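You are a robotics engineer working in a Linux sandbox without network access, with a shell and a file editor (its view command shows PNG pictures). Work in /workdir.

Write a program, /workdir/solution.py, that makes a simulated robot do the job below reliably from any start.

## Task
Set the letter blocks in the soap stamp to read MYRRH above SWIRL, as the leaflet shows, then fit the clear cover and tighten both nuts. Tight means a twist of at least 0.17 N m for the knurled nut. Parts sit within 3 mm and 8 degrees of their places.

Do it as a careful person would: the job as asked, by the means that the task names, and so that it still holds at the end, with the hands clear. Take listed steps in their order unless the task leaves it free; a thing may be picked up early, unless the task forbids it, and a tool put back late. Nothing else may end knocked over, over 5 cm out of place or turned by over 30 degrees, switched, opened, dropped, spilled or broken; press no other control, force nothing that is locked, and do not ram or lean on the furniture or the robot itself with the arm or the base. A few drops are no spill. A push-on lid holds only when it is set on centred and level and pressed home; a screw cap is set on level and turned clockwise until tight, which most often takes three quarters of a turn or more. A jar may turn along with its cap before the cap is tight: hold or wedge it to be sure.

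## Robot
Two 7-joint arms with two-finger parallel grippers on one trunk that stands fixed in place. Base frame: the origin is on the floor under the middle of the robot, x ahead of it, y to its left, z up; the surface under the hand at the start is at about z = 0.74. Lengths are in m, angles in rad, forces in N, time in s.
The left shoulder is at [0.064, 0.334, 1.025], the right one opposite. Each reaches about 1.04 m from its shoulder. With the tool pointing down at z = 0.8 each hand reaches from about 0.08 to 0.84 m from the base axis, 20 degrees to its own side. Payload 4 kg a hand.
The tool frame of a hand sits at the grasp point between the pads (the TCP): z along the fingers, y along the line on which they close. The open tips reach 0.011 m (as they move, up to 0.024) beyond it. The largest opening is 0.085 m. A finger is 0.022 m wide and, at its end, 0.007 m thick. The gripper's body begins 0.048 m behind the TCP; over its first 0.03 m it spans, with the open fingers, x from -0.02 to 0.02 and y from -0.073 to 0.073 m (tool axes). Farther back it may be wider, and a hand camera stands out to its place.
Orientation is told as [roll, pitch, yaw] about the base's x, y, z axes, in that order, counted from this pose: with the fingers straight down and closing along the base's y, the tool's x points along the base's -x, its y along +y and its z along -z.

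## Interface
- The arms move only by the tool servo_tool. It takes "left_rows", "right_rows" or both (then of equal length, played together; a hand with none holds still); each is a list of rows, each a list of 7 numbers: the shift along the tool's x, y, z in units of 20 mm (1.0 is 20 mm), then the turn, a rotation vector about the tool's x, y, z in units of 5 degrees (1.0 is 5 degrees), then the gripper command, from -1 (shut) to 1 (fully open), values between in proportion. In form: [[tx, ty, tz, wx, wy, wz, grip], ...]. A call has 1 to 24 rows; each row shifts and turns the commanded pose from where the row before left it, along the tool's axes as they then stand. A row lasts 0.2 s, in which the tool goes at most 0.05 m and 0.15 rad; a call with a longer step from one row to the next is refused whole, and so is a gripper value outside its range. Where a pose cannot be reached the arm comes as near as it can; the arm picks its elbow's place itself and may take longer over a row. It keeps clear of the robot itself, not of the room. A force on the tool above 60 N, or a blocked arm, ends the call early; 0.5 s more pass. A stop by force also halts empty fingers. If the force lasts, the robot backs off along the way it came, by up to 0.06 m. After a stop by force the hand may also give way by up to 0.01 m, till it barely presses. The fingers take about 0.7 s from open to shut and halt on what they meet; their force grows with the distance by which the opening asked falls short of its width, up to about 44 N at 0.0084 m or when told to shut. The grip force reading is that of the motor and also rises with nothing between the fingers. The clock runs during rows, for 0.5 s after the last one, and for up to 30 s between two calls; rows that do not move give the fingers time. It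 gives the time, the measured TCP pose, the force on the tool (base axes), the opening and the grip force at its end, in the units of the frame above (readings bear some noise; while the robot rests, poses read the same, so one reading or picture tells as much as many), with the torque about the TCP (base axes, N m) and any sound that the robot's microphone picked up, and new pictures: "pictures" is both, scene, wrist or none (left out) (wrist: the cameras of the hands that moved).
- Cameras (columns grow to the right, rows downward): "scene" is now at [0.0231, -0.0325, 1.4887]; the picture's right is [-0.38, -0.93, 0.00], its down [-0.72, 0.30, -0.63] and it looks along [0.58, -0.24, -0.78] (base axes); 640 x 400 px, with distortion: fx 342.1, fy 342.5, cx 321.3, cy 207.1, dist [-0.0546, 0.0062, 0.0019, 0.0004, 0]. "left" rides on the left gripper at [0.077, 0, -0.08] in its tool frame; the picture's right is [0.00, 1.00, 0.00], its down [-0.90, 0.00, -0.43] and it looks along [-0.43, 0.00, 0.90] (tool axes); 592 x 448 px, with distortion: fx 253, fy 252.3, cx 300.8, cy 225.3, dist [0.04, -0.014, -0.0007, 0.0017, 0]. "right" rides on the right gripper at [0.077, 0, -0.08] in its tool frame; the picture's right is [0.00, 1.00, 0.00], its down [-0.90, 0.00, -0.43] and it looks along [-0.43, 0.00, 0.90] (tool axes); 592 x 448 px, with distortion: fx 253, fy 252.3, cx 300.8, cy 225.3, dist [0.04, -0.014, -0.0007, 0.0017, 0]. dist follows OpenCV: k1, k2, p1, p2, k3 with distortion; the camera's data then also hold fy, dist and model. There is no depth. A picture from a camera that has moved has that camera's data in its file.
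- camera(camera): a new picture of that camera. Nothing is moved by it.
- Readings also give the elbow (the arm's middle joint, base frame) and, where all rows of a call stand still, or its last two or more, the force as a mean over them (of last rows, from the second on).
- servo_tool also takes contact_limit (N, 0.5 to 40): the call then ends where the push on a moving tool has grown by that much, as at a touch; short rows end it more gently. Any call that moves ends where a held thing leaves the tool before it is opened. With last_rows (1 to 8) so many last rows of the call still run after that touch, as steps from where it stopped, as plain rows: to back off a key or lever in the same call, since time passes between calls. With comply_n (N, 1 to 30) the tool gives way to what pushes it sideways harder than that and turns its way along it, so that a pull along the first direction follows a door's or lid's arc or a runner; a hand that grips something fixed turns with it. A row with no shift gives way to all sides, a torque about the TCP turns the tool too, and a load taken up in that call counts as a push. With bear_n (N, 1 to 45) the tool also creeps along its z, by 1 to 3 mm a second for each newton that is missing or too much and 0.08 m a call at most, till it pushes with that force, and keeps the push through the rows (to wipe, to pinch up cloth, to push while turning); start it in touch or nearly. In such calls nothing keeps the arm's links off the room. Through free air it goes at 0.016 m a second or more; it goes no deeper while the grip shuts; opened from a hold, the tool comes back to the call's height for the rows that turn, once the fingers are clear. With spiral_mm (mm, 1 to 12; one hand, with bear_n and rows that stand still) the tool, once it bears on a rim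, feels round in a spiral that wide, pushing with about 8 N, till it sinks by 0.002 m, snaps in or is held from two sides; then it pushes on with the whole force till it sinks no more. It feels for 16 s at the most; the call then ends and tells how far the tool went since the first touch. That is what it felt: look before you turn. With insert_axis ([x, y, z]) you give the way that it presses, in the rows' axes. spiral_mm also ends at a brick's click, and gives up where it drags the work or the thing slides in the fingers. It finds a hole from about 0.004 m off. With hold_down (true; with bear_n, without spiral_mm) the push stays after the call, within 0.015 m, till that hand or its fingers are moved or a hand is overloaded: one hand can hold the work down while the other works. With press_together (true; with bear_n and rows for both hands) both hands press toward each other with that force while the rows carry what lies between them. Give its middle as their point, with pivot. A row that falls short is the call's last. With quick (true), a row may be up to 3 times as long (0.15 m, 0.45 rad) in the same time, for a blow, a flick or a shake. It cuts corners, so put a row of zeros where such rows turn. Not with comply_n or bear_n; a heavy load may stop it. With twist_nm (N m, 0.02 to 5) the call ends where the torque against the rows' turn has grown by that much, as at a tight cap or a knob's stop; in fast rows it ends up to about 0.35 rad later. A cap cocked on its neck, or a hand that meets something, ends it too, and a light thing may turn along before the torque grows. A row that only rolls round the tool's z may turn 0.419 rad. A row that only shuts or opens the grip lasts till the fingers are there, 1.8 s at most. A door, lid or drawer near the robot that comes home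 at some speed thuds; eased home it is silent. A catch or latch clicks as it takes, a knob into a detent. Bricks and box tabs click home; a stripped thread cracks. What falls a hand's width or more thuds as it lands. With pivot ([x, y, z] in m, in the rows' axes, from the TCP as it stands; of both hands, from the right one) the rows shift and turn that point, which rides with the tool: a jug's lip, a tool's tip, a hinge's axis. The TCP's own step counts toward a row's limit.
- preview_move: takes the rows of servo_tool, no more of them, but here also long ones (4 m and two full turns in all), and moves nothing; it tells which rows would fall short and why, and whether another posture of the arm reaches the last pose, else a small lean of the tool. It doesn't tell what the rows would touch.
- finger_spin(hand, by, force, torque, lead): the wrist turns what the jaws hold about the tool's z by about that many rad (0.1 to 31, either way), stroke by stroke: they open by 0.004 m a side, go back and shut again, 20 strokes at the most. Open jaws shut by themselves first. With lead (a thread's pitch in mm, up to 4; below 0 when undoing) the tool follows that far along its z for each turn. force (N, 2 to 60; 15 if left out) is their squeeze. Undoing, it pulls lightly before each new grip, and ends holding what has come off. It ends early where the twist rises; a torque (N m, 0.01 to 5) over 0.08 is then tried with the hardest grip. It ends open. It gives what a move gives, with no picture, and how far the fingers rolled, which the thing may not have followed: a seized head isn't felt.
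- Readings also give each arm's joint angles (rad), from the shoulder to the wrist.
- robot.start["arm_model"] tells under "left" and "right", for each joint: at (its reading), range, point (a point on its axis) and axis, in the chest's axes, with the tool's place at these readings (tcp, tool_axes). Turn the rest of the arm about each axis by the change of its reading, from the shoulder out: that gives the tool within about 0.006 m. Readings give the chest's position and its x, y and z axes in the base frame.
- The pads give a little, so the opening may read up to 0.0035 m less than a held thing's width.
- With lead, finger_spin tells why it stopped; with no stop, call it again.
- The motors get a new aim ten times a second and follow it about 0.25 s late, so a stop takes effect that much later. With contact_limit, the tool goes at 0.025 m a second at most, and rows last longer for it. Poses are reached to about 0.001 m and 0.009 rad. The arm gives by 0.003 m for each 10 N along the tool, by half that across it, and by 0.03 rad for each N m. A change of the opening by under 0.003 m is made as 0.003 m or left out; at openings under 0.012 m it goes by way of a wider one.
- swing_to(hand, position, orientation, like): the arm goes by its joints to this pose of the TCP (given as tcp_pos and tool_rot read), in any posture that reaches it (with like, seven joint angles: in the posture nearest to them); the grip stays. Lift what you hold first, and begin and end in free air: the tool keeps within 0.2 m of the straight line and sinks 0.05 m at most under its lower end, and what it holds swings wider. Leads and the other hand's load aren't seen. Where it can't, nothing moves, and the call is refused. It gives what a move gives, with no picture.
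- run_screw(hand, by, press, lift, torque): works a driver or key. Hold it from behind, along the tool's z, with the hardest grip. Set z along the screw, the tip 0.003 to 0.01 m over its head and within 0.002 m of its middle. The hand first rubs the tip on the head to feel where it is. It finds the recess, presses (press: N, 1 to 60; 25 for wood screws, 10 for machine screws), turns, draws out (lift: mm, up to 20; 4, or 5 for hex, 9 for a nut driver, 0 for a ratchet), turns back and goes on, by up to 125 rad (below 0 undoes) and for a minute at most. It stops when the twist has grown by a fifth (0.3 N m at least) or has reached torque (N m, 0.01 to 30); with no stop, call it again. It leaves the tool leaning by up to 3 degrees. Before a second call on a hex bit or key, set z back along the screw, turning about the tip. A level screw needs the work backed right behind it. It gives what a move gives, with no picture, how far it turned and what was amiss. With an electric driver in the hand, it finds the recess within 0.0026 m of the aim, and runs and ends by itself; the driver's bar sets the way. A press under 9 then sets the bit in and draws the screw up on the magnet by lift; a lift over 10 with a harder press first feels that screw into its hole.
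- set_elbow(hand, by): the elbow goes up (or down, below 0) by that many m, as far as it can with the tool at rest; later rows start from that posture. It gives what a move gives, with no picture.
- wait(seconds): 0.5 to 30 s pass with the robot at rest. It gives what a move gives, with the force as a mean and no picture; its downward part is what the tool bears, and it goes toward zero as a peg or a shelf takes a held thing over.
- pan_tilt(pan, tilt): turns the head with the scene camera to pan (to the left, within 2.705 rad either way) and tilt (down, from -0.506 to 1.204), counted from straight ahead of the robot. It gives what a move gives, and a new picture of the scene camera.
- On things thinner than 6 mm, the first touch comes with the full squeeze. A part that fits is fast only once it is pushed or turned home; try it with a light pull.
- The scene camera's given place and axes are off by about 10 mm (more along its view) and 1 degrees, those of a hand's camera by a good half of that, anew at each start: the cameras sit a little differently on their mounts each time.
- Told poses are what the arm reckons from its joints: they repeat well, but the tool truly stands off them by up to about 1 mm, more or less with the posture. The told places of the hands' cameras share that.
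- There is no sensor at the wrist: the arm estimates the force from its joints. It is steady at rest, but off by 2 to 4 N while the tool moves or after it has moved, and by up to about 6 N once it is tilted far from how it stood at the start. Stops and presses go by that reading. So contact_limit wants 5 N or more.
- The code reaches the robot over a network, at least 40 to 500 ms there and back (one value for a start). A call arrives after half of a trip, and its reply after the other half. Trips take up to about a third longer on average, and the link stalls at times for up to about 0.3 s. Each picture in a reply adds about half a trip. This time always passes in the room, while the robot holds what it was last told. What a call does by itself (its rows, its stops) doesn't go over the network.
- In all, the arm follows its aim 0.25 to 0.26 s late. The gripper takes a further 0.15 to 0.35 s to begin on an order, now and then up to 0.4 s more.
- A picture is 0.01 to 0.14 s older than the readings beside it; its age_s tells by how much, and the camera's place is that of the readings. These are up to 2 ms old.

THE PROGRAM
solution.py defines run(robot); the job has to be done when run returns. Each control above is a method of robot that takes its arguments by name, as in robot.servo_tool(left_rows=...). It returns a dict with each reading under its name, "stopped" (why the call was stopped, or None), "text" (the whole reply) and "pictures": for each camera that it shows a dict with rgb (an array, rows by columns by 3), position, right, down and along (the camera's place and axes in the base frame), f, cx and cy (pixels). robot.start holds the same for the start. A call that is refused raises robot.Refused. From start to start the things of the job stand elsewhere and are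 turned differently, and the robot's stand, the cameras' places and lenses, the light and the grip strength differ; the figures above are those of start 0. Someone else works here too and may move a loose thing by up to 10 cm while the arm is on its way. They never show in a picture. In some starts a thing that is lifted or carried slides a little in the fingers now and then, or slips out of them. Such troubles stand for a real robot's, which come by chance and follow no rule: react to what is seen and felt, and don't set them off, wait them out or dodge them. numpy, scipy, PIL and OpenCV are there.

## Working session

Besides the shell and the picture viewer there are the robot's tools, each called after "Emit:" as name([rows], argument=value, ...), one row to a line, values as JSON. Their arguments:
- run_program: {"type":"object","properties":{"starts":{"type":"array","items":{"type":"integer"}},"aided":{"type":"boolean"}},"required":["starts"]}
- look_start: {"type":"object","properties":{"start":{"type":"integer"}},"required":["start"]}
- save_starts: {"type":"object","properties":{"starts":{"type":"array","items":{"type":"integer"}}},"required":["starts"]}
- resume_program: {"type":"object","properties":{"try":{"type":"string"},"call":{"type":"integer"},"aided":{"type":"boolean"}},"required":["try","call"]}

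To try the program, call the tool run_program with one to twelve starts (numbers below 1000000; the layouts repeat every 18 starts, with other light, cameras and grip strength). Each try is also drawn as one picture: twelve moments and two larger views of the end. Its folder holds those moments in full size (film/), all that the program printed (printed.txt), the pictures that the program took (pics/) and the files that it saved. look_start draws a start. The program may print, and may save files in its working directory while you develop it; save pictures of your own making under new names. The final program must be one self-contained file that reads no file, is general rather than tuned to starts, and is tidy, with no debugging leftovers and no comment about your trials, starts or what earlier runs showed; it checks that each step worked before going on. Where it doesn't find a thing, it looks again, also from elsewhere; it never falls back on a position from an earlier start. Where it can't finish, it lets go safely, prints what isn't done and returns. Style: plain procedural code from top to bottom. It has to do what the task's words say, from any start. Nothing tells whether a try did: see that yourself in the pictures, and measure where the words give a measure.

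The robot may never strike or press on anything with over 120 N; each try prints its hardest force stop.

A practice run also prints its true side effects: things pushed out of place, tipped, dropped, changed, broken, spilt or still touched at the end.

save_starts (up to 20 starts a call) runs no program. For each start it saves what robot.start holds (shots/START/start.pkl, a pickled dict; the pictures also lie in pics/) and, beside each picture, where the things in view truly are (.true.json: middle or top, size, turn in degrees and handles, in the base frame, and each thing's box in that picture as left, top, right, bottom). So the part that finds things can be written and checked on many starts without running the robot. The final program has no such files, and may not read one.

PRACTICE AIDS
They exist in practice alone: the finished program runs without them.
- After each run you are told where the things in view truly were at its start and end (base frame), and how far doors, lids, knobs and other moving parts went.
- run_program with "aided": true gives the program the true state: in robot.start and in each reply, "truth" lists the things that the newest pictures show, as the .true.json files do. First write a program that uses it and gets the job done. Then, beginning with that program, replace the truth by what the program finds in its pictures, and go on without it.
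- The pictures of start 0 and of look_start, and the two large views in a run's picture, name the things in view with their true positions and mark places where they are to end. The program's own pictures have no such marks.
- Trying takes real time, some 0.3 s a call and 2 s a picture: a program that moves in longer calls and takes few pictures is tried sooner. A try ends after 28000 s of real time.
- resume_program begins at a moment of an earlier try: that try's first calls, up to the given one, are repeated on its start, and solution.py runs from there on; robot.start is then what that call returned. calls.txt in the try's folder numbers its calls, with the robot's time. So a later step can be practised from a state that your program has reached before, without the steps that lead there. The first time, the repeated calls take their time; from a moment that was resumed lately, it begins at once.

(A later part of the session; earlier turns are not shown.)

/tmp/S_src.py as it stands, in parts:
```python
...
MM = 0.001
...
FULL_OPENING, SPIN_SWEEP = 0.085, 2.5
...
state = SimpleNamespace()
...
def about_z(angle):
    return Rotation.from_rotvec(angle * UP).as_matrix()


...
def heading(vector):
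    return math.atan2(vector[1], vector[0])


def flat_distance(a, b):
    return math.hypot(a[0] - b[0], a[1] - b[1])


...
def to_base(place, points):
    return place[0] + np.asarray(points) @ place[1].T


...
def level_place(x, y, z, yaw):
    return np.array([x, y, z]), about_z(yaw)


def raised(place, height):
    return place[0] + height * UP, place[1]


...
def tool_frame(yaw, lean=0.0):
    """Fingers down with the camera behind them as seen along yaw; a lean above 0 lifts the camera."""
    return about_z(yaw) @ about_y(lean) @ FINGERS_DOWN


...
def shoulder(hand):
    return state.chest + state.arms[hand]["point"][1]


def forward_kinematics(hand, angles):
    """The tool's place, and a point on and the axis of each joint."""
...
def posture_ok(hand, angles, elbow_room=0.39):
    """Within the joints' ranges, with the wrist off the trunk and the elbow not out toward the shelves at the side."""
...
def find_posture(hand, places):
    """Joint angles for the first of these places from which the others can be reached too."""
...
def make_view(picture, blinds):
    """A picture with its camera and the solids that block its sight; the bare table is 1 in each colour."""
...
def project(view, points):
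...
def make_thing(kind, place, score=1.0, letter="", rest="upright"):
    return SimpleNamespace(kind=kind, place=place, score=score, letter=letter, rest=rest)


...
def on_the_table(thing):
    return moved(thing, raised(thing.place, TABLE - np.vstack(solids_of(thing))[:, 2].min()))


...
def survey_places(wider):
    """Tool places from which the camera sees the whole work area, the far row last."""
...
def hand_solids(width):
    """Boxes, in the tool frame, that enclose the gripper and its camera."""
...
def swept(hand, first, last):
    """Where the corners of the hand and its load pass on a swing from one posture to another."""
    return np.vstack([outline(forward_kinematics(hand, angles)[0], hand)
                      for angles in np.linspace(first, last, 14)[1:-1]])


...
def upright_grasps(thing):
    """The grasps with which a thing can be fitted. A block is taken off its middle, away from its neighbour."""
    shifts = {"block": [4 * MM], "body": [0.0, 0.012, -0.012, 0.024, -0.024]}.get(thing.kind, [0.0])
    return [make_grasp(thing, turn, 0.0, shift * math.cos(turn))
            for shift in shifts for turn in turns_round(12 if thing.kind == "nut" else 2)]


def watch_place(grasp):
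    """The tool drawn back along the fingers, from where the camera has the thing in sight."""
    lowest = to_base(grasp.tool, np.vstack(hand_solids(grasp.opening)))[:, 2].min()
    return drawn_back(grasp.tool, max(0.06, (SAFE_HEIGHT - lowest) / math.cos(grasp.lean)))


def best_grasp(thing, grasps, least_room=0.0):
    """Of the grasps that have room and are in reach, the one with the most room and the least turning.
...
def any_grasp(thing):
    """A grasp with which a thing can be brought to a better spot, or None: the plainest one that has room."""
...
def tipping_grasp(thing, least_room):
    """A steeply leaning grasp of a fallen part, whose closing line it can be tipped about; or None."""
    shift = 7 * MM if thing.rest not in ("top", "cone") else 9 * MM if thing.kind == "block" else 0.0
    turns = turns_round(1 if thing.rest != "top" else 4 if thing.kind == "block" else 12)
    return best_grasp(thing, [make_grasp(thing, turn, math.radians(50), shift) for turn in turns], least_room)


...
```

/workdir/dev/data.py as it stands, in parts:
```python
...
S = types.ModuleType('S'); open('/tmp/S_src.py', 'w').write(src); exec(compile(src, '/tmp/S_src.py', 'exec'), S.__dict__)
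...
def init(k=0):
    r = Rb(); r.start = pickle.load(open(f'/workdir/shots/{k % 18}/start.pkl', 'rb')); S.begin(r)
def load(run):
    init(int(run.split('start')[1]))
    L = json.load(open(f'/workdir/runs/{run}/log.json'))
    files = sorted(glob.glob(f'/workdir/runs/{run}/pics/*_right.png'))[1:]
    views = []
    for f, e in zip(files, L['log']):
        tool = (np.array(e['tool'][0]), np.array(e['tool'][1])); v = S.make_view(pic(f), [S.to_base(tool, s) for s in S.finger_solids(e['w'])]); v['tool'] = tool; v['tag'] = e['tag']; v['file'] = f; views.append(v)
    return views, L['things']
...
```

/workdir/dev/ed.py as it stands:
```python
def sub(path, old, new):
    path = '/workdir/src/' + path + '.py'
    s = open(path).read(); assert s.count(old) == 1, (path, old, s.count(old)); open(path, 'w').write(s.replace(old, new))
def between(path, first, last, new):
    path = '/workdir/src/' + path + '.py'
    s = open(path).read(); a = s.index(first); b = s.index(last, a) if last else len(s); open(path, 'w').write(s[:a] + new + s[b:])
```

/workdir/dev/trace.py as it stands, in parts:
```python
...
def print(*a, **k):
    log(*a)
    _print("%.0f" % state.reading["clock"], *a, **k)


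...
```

View /tmp/v.png

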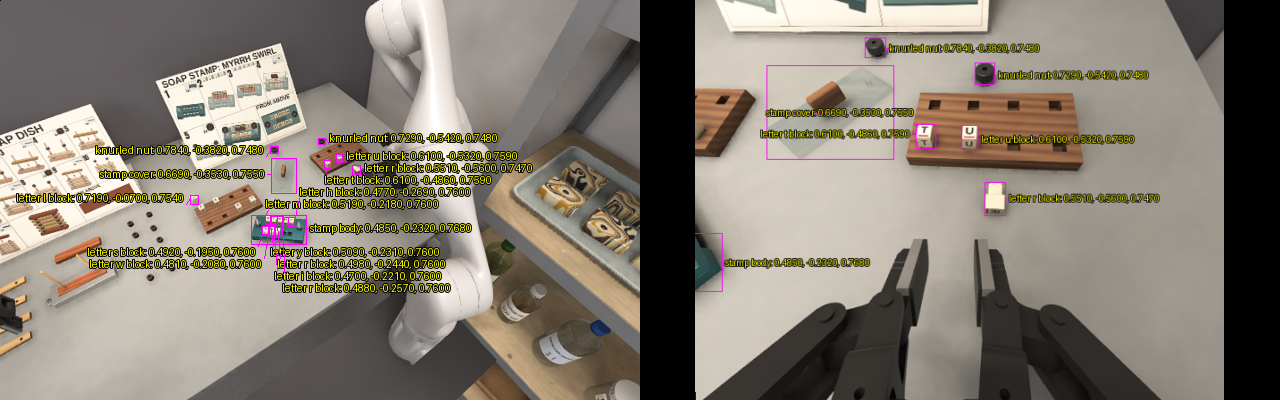

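```bash
cd /workdir; ls shots | tr '\n' ' '; ls shots/0 shots/0/pics; head -c 700 $(ls shots/0/pics/*scene*.true.json)
```

```text
0 1 10 100 1001 11 12 13 14 15 16 17 2 2000 2001 2002 2003 2004 2005 2006 2007 2008 2009 2010 2011 2012 2013 2014 2015 2016 2017 2018 2019 2020 2021 2022 2023 2024 2025 2026 2027 2028 2029 2030 2031 2032 2033 2034 2035 2036 2037 2038 2039 2040 2041 2042 2043 2044 2045 2046 2047 2048 2049 2050 2051 2052 2053 2054 2055 2056 2057 2058 3 32 4 5 55555 6 7 8 9 999999 shots/0:
pics
start.pkl

shots/0/pics:
000_left.json
000_left.png
000_left.true.json
000_right.json
000_right.png
000_right.true.json
000_scene.json
000_scene.png
000_scene.true.json
{"time_s": 0.0, "things": [{"name": "stamp body", "centre": [0.488, -0.262, 0.768], "size": [0.144, 0.07, 0.055], "yaw": -21.0, "tilt": 0, "foot_top_z": [0.74, 0.795], "box": [319, 208, 350, 263]}, {"name": "letter m block", "centre": [0.68, -0.194, 0.754], "size": [0.015, 0.018, 0.029], "yaw": 168.0, "tilt": 0, "foot_top_z": [0.74, 0.769], "box": [282, 187, 289, 197]}, {"name": "letter y block", "centre": [0.734, -0.374, 0.754], "size": [0.015, 0.018, 0.029], "yaw": 18.0, "tilt": 0, "foot_top_z": [0.74, 0.769], "box": [330, 158, 338, 169]}, {"name": "letter r block", "centre": [0.744, -0.455, 0.754], "size": [0.015, 0.018, 0.029], "yaw": 25.0, "tilt": 0, "foot_top_z": [0.74, 0.769], "box": 
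```

```bash
cd /workdir; python3 - <<'EOF'
import json,glob,cv2,numpy as np
ims=[]
for k in range(18):
    out={}; ref=None
    for f in glob.glob(f'shots/{k}/pics/*.true.json'):
        for t in json.load(open(f))['things']:
            p=t.get('centre')
            if p and p[0]<0.33 and p[1]<-0.4: out[t['name'][:12]]=np.round(p,3).tolist()
            if t['name']=='letter t block': ref=p
    print(k,ref,out)
    if k in (0,2,4,5,7,10,14,16,17): 
        im=cv2.imread(f'shots/{k}/pics/000_scene.png')[:,140:].copy(); cv2.putText(im,str(k),(5,25),0,0.9,(0,0,255),2); ims.append(im)
cv2.imwrite('/tmp/v.png',np.vstack([np.hstack(ims[i:i+3]) for i in (0,3,6)]))
EOF
```

```text
0 [0.56, -0.436, 0.759] {}
1 None {}
2 None {}
3 None {}
4 None {}
5 [0.61, -0.536, 0.759] {}
6 None {}
7 None {}
8 None {}
9 None {}
10 None {}
11 [0.61, -0.436, 0.759] {}
12 None {}
13 None {}
14 [0.61, -0.486, 0.759] {}
15 [0.56, -0.486, 0.759] {}
16 None {}
17 None {}
```

View /tmp/v.png

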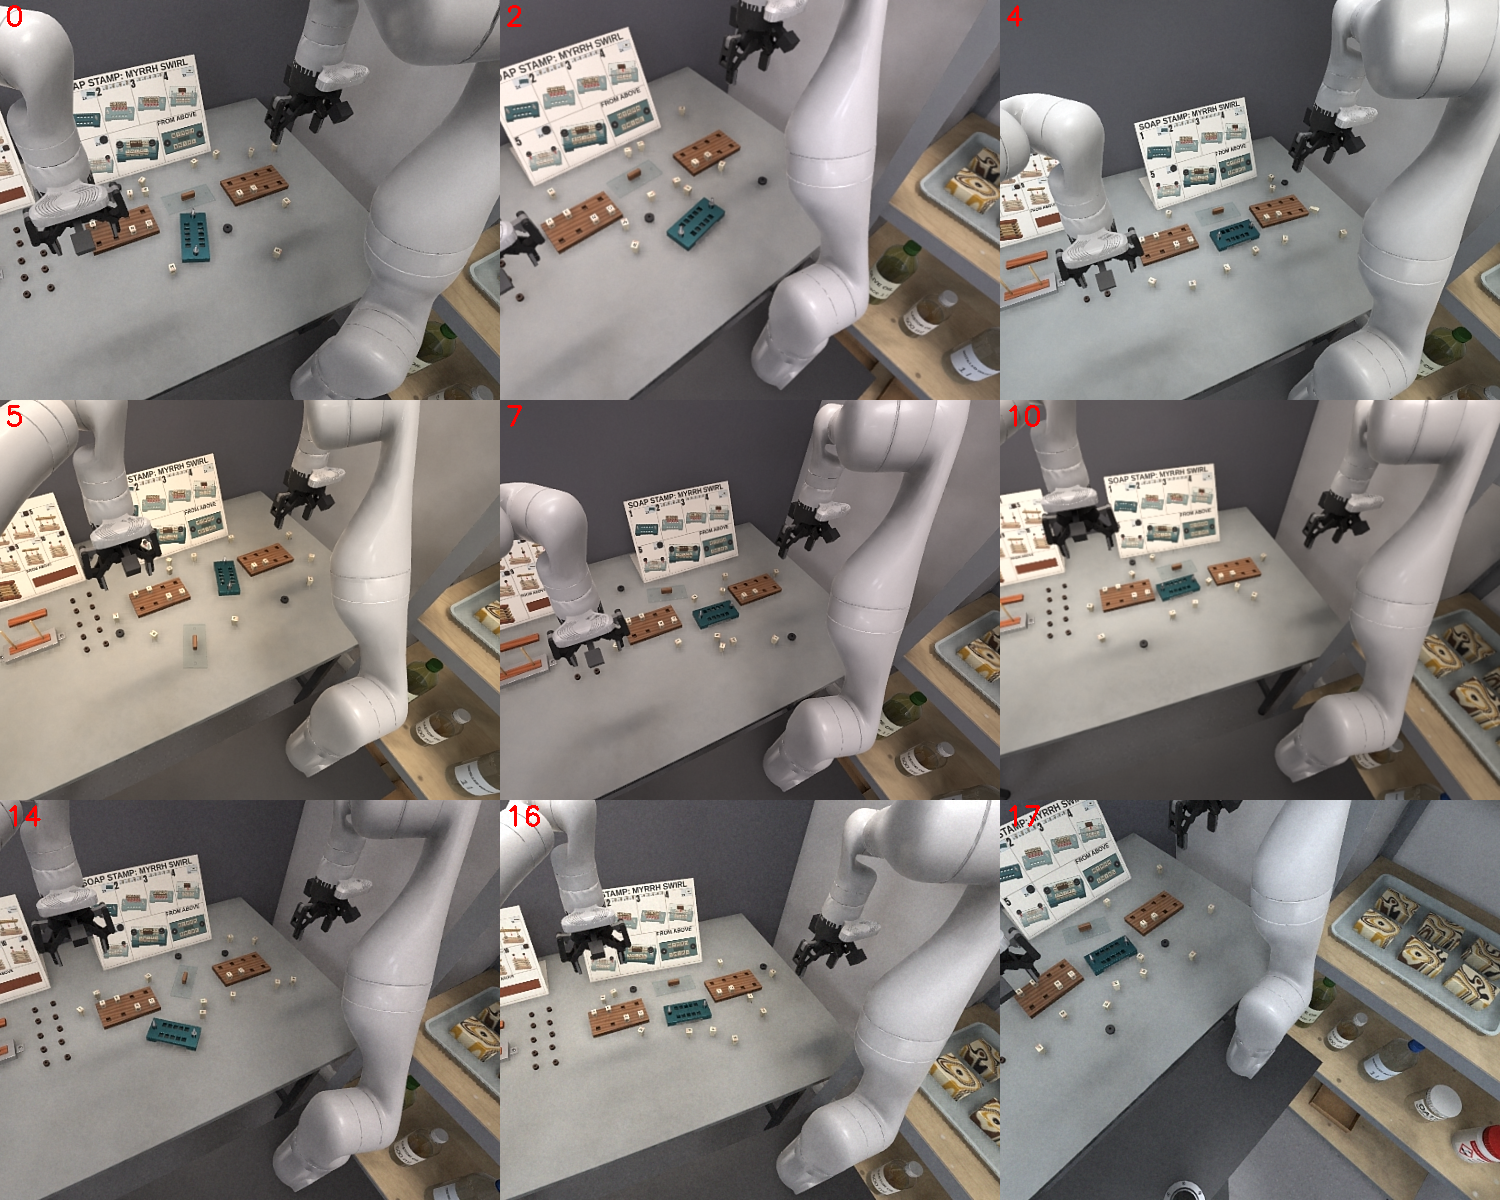

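```bash
cd /workdir/dev; cat > t70.py <<'EOF'
from data import *
init(14)
q=np.array([-0.349, 0.866, 0.873, 2.416, -1.897, 1.429, 2.737])
pl,pts,ax=S.forward_kinematics('right',q); print(pl[0].round(3)); print(pts.round(3))
ims=[]
for run,f,sh in (('048_start222224','film/11_531s.png',(0.61,-0.486)),('047_start13996','film/11*',(0.66,-0.386))):
    p=pic(f'/workdir/runs/{run.replace("048","047")}/pics/000_scene.png'); v=S.make_view(p,[])
    im=cv2.imread(glob.glob(f'/workdir/runs/{run}/{f}')[0]); print(im.shape)
    im=cv2.resize(im[:400,:640],None,fx=2,fy=2)
    for x in np.arange(0,0.41,0.05):
        for y in np.arange(-0.8,-0.44,0.05):
            px=S.project(v,np.array([x,y,0.94]))*2
            cv2.circle(im,tuple(px.astype(int)),3,(0,0,255),-1)
            if round(x*20)%2==0 and round(y*20)%2==0: cv2.putText(im,'%.1f,%.1f'%(x,y),tuple(px.astype(int)+4),0,0.45,(0,255,255),1)
    ims.append(im[:,640:])
cv2.imwrite('/tmp/v.png',np.hstack(ims))
EOF
python3 t70.py
```

```text
[ 0.46  -0.535  0.837]
[[ 0.06  -0.33   0.896]
 [ 0.058 -0.335  1.025]
 [ 0.206 -0.396  1.161]
 [ 0.361 -0.448  1.293]
 [ 0.272 -0.524  1.121]
 [ 0.224 -0.564  1.035]
 [ 0.352 -0.548  0.928]]
(400, 640, 3)
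(400, 640, 3)
```

View /tmp/v.png

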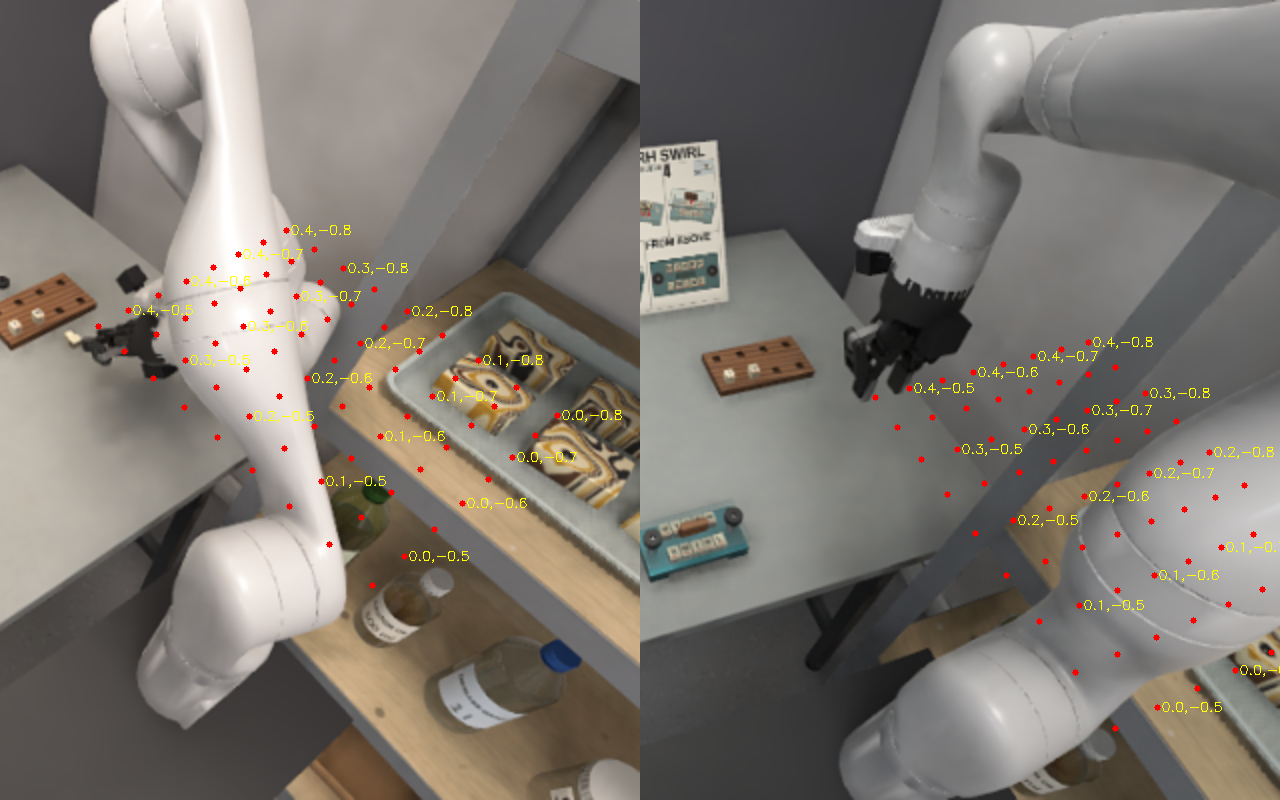

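```bash
cd /workdir/dev; python3 - <<'EOF'
from ed import sub, between
sub('p1','''LEAFLET_LEAN = math.radians(30)
''','''# The leaflets lean back at the far side of the table. The shelves keep behind and to the right of this corner.
LEAFLET_LEAN = math.radians(30)
SHELF_CORNER = (0.25, -0.5)
''')
between('p1','def posture_ok(','def good_stretch','''def posture_ok(hand, angles, elbow_room=0.39):
    """Within the joints' ranges, with the wrist off the trunk, and with elbow and wrist away from the shelves."""
    if angles is None:
        return False
    limits = state.arms[hand]["range"]
    margin = np.array([0.1, 0.1, 0.1, 0.06, 0.15, 0.1, 0.15])
    if (angles < limits[:, 0] + margin).any() or (angles > limits[:, 1] - margin).any():
        return False
    elbow, wrist = forward_kinematics(hand, angles)[1][[3, 5]]
    return (abs(elbow[1]) < elbow_room + 1.5 * max(0.0, elbow[0] - 0.3) and abs(angles[5]) > 0.15
            and flat_distance(wrist, state.chest) > 0.29 and np.linalg.norm((wrist[:2] - SHELF_CORNER).clip(0)) > 0.08)


''')
sub('p6','''    return SimpleNamespace(tool=tool, width=width, lean=lean, turn=turn, shift=shift,
                           opening=min(FULL_OPENING, width + (15 if width > 0.05 else 11) * MM))''','''    return SimpleNamespace(tool=tool, width=width, lean=lean, turn=turn, shift=shift,
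                           opening=min(FULL_OPENING, width + (11 if thing.kind in ("block", "nut") else 26) * MM))''')
EOF
cat > t71.py <<'EOF'
from data import *
import itertools, math
init(10); MM=0.001; st=S.state
st.body=S.level_place(0.6,-0.1,0.758,0); st.leaflets=[]; st.things=[]
def arm_clear(q,corner):
    pl,p,_=S.forward_kinematics('right',q)
    seg=lambda a,b: a+np.linspace(0,1,12)[:,None]*(b-a)
    d=lambda P: np.linalg.norm((P[:,:2]-corner).clip(0),axis=1).min()
    return d(seg(p[1],p[3])), d(seg(p[3],p[5])), d(seg(p[5],p[6])), d(S.to_base(pl,np.vstack(S.hand_solids(0.04))))
def look_place(point,aslant=0.0):
    toward = S.heading(S.shoulder("right") - point)
    for n,(short, lean, turn) in enumerate(itertools.product((aslant, -aslant, 0.07, -0.07, 0.12), (0.2, 0.45), (0.0, 0.8, -0.8))):
        rotation = S.tool_frame(toward + turn, lean)
        camera = np.r_[point[:2], S.TABLE + 0.21] + short * S.about_z(toward)[:, 0]
        q=S.find_posture('right',[(camera - rotation @ S.CAMERA_MOUNT, rotation)])
        if q is not None: return n,q
    return -1,None
if __name__=='__main__':
  print('survey')
  for wider in (False,True):
    for pl in S.survey_places(wider):
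        q=S.find_posture('right',[pl])
        if q is None or pl[0][1]<-0.4: print(pl[0][:2], None if q is None else np.round(arm_clear(q,(0.25,-0.5)),3))
  for corner in ((-1,-1),(0.25,-0.5)):
    S.SHELF_CORNER=corner
    print('corner',corner,': look option / share of yaws with upright grasp / any grasp')
    for x in (0.27,0.3,0.33,0.36,0.4,0.45):
        row=[]
        for y in (-0.35,-0.42,-0.5,-0.58,-0.66,-0.74,-0.8):
            n,_=look_place(np.array([x,y,0.77])); a=b=0
            for yaw in np.radians((0,30,60,90,120,150)):
                t=S.make_thing('block',S.level_place(x,y,0.7685,yaw),letter='R'); st.things=[t]
                a+=S.best_grasp(t,S.upright_grasps(t)) is not None; b+=S.any_grasp(t) is not None
            row.append('%2d/%d/%d'%(n,a,b))
        print(x,'  '.join(row))
EOF
time python3 t71.py
```

```text
survey
[ 0.44 -0.57] [0.132 0.096 0.19  0.134]
[ 0.58 -0.59] [0.097 0.111 0.33  0.274]
[ 0.72 -0.59] [0.1   0.145 0.402 0.389]
[ 0.33 -0.45] [0.155 0.081 0.094 0.024]
[ 0.46 -0.72] [0.093 0.116 0.21  0.154]
[ 0.46 -0.45] [0.152 0.13  0.216 0.154]
[ 0.62 -0.45] [0.154 0.162 0.328 0.297]
[ 0.62 -0.72] [0.067 0.121 0.324 0.297]
[ 0.76 -0.68] [0.063 0.121 0.362 0.403]
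[ 0.76 -0.45] [0.154 0.177 0.365 0.403]
corner (-1, -1) : look option / share of yaws with upright grasp / any grasp
0.27 -1/0/6  19/0/6  19/6/6   2/6/6   0/6/6   2/6/6   2/0/6
0.3 19/0/6  19/3/6   2/6/6   1/6/6   0/6/6   0/6/6   0/0/6
0.33 19/6/6  18/6/6   1/6/6   0/6/6   0/6/6   0/6/6   0/6/6
0.36  1/6/6   1/6/6   1/6/6   0/6/6   0/6/6   0/6/6   0/6/6
0.4  1/6/6   0/6/6   0/6/6   0/6/6   0/6/6   0/6/6   0/6/6
0.45  0/6/6   0/6/6   0/6/6   0/6/6   0/6/6   0/6/6   0/6/6
corner (0.25, -0.5) : look option / share of yaws with upright grasp / any grasp
0.27 -1/0/6  20/0/6  20/0/6  23/0/6  20/0/6  20/0/6   5/0/6
0.3 20/0/6  20/3/6   2/0/6   5/0/6  20/0/6   2/0/6   2/0/6
0.33 19/6/6  18/6/6   2/3/6   2/3/6   2/3/6   2/3/6   2/3/6
0.36  2/6/6   2/6/6   2/6/6   2/6/6   2/6/6   2/6/6   2/6/6
0.4  1/6/6   0/6/6   2/6/6   2/6/6   2/6/6   2/6/6   2/6/6
0.45  0/6/6   0/6/6   0/6/6   0/6/6   0/6/6   0/6/6   0/6/6
real	0m22.895s
user	0m22.183s
sys	0m0.200s
```

```bash
cd /workdir/dev; cat > t72.py <<'EOF'
from t71 import *
rng=np.random.default_rng(0)
st.reading['right_width']=0.03
pool=[('survey',S.find_posture('right',[p])) for w in (0,1) for p in S.survey_places(w)]
pool.append(('park',S.find_posture('right',[(np.array([0.38,-0.42,1.03]),S.tool_frame(math.pi))])))
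for i in range(150):
    x,y=rng.uniform(0.33,0.75),rng.uniform(-0.72,-0.1)
    pool.append(('look',look_place(np.array([x,y,0.77]))[1]))
    t=S.on_the_table(S.make_thing('block',S.level_place(x,y,0.7685,rng.uniform(-3.14,3.14)),rest='upright' if i%2 else 'side')); st.things=[t]
    g=S.best_grasp(t,S.upright_grasps(t)) if i%2 else S.tipping_grasp(t,0.003)
    if g: pool.append(('upright' if i%2 else 'tip',S.find_posture('right',[S.watch_place(g),g.tool,S.raised(g.tool,0.07)])))
pool=[p for p in pool if p[1] is not None]
print(len(pool),sum(p[0]=='tip' for p in pool), 'static', np.min([arm_clear(q,(0.25,-0.5)) for _,q in pool],0).round(3))
res=[]
detour0=S.find_posture('right',[(np.array([0.5,S.shoulder('right')[1],0.96]),S.tool_frame(math.pi))])
for i in range(2500):
    a,b=[pool[j] for j in rng.integers(len(pool),size=2)]
    if i%3==0: b=[p for p in pool if p[0]=='tip'][rng.integers(sum(p[0]=='tip' for p in pool))]
    legs=[(a[1],b[1])]
    if S.swept('right',a[1],b[1])[:,2].min()<S.SAFE_HEIGHT-0.004:
        d=detour0.copy(); d[6]=(a[1][6]+b[1][6])/2; legs=[(a[1],d),(d,b[1])]
    c=np.min([arm_clear(q,(0.25,-0.5)) for u,v in legs for q in np.linspace(u,v,12)],0)
    res.append((c,a[0],b[0],len(legs)))
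C=np.array([r[0] for r in res])
print(np.percentile(C,[0,0.5,2,10],axis=0).round(3))
for k in range(4):
    for j in np.argsort(C[:,k])[:3]: print(k,res[j][0].round(3),res[j][1:])
EOF
time python3 t72.py
```

```text
272 28 static [0.043 0.061 0.079 0.   ]
[[0.043 0.056 0.07  0.   ]
 [0.043 0.061 0.079 0.   ]
 [0.049 0.071 0.092 0.015]
 [0.079 0.096 0.119 0.066]]
0 [0.043 0.153 0.232 0.227] ('tip', 'tip', 2)
0 [0.043 0.153 0.164 0.079] ('look', 'tip', 2)
0 [0.043 0.124 0.232 0.209] ('look', 'tip', 2)
1 [0.114 0.056 0.079 0.   ] ('look', 'upright', 1)
1 [0.092 0.058 0.07  0.008] ('look', 'look', 1)
1 [0.119 0.061 0.092 0.016] ('look', 'look', 1)
2 [0.092 0.058 0.07  0.008] ('look', 'look', 1)
2 [0.103 0.067 0.073 0.008] ('look', 'look', 1)
2 [0.083 0.067 0.075 0.008] ('look', 'look', 1)
3 [0.124 0.071 0.087 0.   ] ('upright', 'tip', 2)
3 [0.124 0.071 0.087 0.   ] ('upright', 'tip', 2)
3 [0.114 0.056 0.079 0.   ] ('look', 'upright', 1)
real	0m9.973s
user	0m10.090s
sys	0m0.080s
```

```bash
cd /workdir; cat dev/drop.py; cat /tmp/cfg.py; cat dev/mk.sh
```

```text
# ---- forced drops (development only)
_carry = carry
_drops = Counter()
_rng = None


def carry(goal):
    global _rng
    if _rng is None:
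        _rng = np.random.default_rng(SEED + int(abs(state.body[0][0]) * 1e5))
    kind = state.load.thing.kind
    key = (kind, next_step()[0])
    fitting = _sys._getframe(1).f_code.co_name == "<genexpr>" or kind == "body"
    if fitting and _drops[key] < DROPS.get(kind, (0,))[0] and _rng.random() < DROPS[kind][1]:
        angles = find_posture("right", [raised(goal, 0.065), goal])
        if angles is not None:
            _drops[key] += 1
            way = low_way(goal, angles)
            lo, hi = DROPS[kind][2]
            k = min(len(way) - 1, int(_rng.uniform(lo, hi) * len(way)))
            up = _rng.uniform(0, 0.012)
            way = [raised(p, up) for p in way]
            glide(*way[:k + 1], step=0.026)
            load, state.load = state.load, None
            log("FORCED DROP", kind, tool_place()[0].round(3), "rel", (to_local(state.body, to_base(tool_place(), load.hold[0])) / MM).round())
            state.grip["right"] = min(1.0, 2 * (load.width + 0.005) / FULL_OPENING - 1)
            rest = (way[k + 1:k + 4] + [way[min(k + 3, len(way) - 1)]] * 4)[:4]
            glide(*rest, step=0.026)
            glide(raised(state.aim["right"], 0.03))
            state.load = load
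            set_opening(0.0)
    return _carry(goal)


_run_down = run_down


def run_down(tool):
    if globals().get("JAM") and not _drops["jam"] and _rng.random() < JAM:
        _drops["jam"] += 1
        log("FORCED JAM")
        spin(4 * math.pi, 1.1 * NUT_TORQUE)
        return False
    return _run_down(tool)

SEED = 7
JAM = 0.0
DROPS = {"block": (1, 0.3, (0.2, 1.05)), "cover": (1, 0.5, (0.1, 0.9)), "nut": (1, 0.5, (0.1, 0.9)), "body": (1, 0.1, (0.2, 0.9))}
#!/bin/bash
cd /workdir && cat src/p?.py dev/trace.py "$@" > solution.py && python3 -c "import solution"
```

```bash
cd /workdir && ls && ls dev | head -120 && wc -l src/*.py && cat dev/trace.py && cat dev/sumr.py && cat dev/mk.sh && cat /tmp/cfg.py && cat dev/drop.py
```

```text
dev
pics
runs
shots
solution.py
src
src_run020
start0
trace.txt
avg.pkl
base.py
base2.py
cal0.py
cal004.npy
cal1.py
clean_046.py
crop.py
data.py
dbg.py
drop.py
e1.py
e10.py
e11.py
e12.py
e13.py
e14.py
e2.py
e3.py
e4.py
e5.py
e6.py
e7.py
e8.py
e9.py
ed.py
final.py
hold.py
inhand.py
lay.py
lv.py
m.png
m1.py
m2.png
m2.py
m3.py
mk.sh
mont.py
res.py
scenes0.png
scenes1.png
scenes2.png
sheet.py
sumr.py
t1.py
t10.py
t11.py
t12.py
t13.py
t14.py
t15.py
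t16.py
t17.py
t18.py
t19.py
t2.py
t20.py
t21.py
t22.py
t23.py
t24.py
t25.py
t26.py
t27.py
t28.py
t29.py
t3.py
t30.py
t31.py
t32.py
t33.py
t34.py
t35.py
t36.py
t37.py
t38.py
t39.py
t4.py
t40.py
t41.py
t42.py
t43.py
t44.py
t45.py
t46.py
t47.py
t48.py
t49.py
t5.py
t50.py
t51.py
t52.py
t53.py
t54.py
t55.py
t56.py
t57.py
t58.py
t59.py
t6.py
t60.py
t61.py
t62.py
t63.py
t64.py
t65.py
t66.py
t67.py
t68.py
t69.py
t7.py
t70.py
t71.py
t72.py
t8.py
t9.py
tab.py
tr.sh
trace.py
vis.py
  363 src/p1.py
  262 src/p2.py
  188 src/p3.py
  252 src/p4.py
  181 src/p5.py
  509 src/p6.py
  280 src/p7.py
 2035 total


# ---- development aids (not part of the final program)
import pickle as _pickle, zlib as _zlib, sys as _sys, time as _time
_trace = open("trace.txt", "w")
_print = print


def log(*a):
    _print("%7.1f" % state.reading["clock"], *a, file=_trace, flush=True)


def print(*a, **k):
    log(*a)
    _print("%.0f" % state.reading["clock"], *a, **k)


def _wrap(name, fmt):
    fn = globals()[name]

    def inner(*a, **k):
        try:
            log(">" + name, fmt(*a, **k))
        except Exception as e:
            log(">" + name, "?", e)
        return fn(*a, **k)
    globals()[name] = inner


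def _th(t):
    return "%s %s %s %s %d s%.2f" % (t.kind, t.letter, t.rest, t.place[0].round(4), np.degrees(heading(t.place[1][:, 0])), t.score)


def _dump():
    d = {k: v for k, v in vars(state).items() if k != "robot"}
    d["reading"] = {k: v for k, v in d["reading"].items() if k not in ("pictures", "truth")}
    open("state_%06.1f.pkl" % state.reading["clock"], "wb").write(_zlib.compress(_pickle.dumps(d)))
    return ""


_wrap("take", lambda t, g: _th(t) + " turn %.2f lean %.2f room %.3f" % (g.turn, g.lean, g.room))
_wrap("put_down", lambda *a, **k: state.load.thing.kind)
_wrap("search", lambda f, h: (_sys._getframe(2).f_code.co_name, h.round(3)))
_wrap("raise_up", _th)
_wrap("rescue", lambda k, t: (k, state.lost_at.round(3)))
_wrap("unscrew", lambda: "")
_wrap("move_stamp", lambda e: (e, _th(stamp())))
_wrap("set_block", lambda s: TEXT[s] + _dump())
_wrap("fit_cover", _dump)
_wrap("tighten_nut", _dump)
_take_reading = take_reading


def take_reading(reply):
    s = reply.get("stopped")
    if s and not any(w in s for w in ("as at a touch", "grew by", "changed by as much", "twist at the wrist rose", "it sank and bears")):
        log("STOPPED", s[:200], reply.get("right_tcp_pos"))
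    e = reply.get("right_elbow")
    if e is not None and -e[1] > 0.52 + 1.5 * max(0, e[0] - 0.3):
        log("ELBOW", e, _sys._getframe(2).f_code.co_name, _sys._getframe(3).f_code.co_name, reply["right_tcp_pos"])
    if reply.get("sound"):
        log("SOUND", reply["sound"])
    return _take_reading(reply)


_know = get_to_know_the_table


def get_to_know_the_table():
    _know()
    log("errors", (state.errors * 1e3).round(1), _th(stamp()), [(f[0].round(3), round(h, 2)) for f, h in state.leaflets])
    log("things", "".join(sorted(t.letter for t in state.things if t.kind == "block")), "".join(sorted(t.letter for t in state.things if t.kind == "spare")),
        [(t.kind, t.rest) for t in state.things if not t.letter])


_look = look
_looks = []


def look():
    view = _look()
    f = _sys._getframe(1)
    _looks.append(dict(who=f.f_code.co_name + "<" + f.f_back.f_code.co_name, clock=state.reading["clock"], tool=tool_place(), width=opening(), errors=state.errors,
                       told=view["told"], blinds=view["blinds"], things=list(state.things), leaflets=state.leaflets,
                       body=state.body, filled=list(state.filled), covered=state.covered, nutted=list(state.nutted), load=state.load))
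    _pickle.dump(_looks, open("looks.pkl", "wb"))
    return view


_glide = glide
_ways = []


def glide(*places, hand="right", **k):
    before, start = joints(hand), state.aim[hand]
    ok = _glide(*places, hand=hand, **k)
    if len(places) > 2:
        _ways.append((before, [start, *places], joints(hand), state.reading["right_elbow"], ok))
        _pickle.dump(_ways, open("ways.pkl", "wb"))
    return ok


_swing = swing


def swing(hand, place, angles):
    c = swept(hand, joints(hand), angles)
    low, near = c[:, 2].min(), leaflet_clearance(c).min()
    if (low < SAFE_HEIGHT - 0.006 or near < 0.008) and _sys._getframe(1).f_code.co_name != "follow":
        log("SWING low %.3f leaflet %.3f" % (low, near), hand, tool_place(hand)[0].round(3), place[0].round(3), _sys._getframe(2).f_code.co_name)
    return _swing(hand, place, angles)


_travel = travel


def travel(place, hand="right", then=()):
    n = len(_glides)
    ok = _travel(place, hand, then)
    if len(_glides) > n + 1:
        log("travel with glides", _glides[n:], ok)
    return ok


_glides = []
_glide2 = glide


def glide(*places, hand="right", **k):
    _glides.append((_sys._getframe(1).f_code.co_name, round(float(places[-1][0][2] - state.aim[hand][0][2]), 3)))
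    return _glide2(*places, hand=hand, **k)
"""sumr.py NNN: the unusual lines of the traces of a run"""
import sys, glob, re
for d in sorted(glob.glob(f'/workdir/runs/{sys.argv[1]}_start*'), key=lambda d: int(d.split('start')[-1])):
    L = open(d + '/trace.txt').read().splitlines()
    print('==', d.split('/')[-1], 'spirals', sum(' spiral ' in l for l in L), 'high', sum('high carry' in l for l in L), 'put_downs', sum('>put_down' in l for l in L))
    for l in L:
        if any(w in l for w in ('Trying', 'STOPPED', 'SOUND', 'Not done', '>rescue', '>raise_up', '>unscrew', 'refused', '>search', 'While', 'SWING', 'ELBOW', 'travel with')):
            print('  ', l[:190])
        if ' things ' in l and not l.split('things ')[1].startswith('HILMRRRSWY') or ' things ' in l and l.count('upright') != 3 or ' things ' in l and l.count('(') != 3:
            print('  ', l[:190])
#!/bin/bash
cd /workdir && cat src/p?.py dev/trace.py "$@" > solution.py && python3 -c "import solution"

SEED = 7
JAM = 0.0
DROPS = {"block": (1, 0.3, (0.2, 1.05)), "cover": (1, 0.5, (0.1, 0.9)), "nut": (1, 0.5, (0.1, 0.9)), "body": (1, 0.1, (0.2, 0.9))}


# ---- forced drops (development only)
_carry = carry
_drops = Counter()
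_rng = None


def carry(goal):
    global _rng
    if _rng is None:
        _rng = np.random.default_rng(SEED + int(abs(state.body[0][0]) * 1e5))
    kind = state.load.thing.kind
    key = (kind, next_step()[0])
    fitting = _sys._getframe(1).f_code.co_name == "<genexpr>" or kind == "body"
    if fitting and _drops[key] < DROPS.get(kind, (0,))[0] and _rng.random() < DROPS[kind][1]:
        angles = find_posture("right", [raised(goal, 0.065), goal])
        if angles is not None:
            _drops[key] += 1
            way = low_way(goal, angles)
            lo, hi = DROPS[kind][2]
            k = min(len(way) - 1, int(_rng.uniform(lo, hi) * len(way)))
            up = _rng.uniform(0, 0.012)
            way = [raised(p, up) for p in way]
            glide(*way[:k + 1], step=0.026)
            load, state.load = state.load, None
            log("FORCED DROP", kind, tool_place()[0].round(3), "rel", (to_local(state.body, to_base(tool_place(), load.hold[0])) / MM).round())
            state.grip["right"] = min(1.0, 2 * (load.width + 0.005) / FULL_OPENING - 1)
            rest = (way[k + 1:k + 4] + [way[min(k + 3, len(way) - 1)]] * 4)[:4]
            glide(*rest, step=0.026)
            glide(raised(state.aim["right"], 0.03))
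            state.load = load
            set_opening(0.0)
    return _carry(goal)


_run_down = run_down


def run_down(tool):
    if globals().get("JAM") and not _drops["jam"] and _rng.random() < JAM:
        _drops["jam"] += 1
        log("FORCED JAM")
        spin(4 * math.pi, 1.1 * NUT_TORQUE)
        return False
    return _run_down(tool)
```

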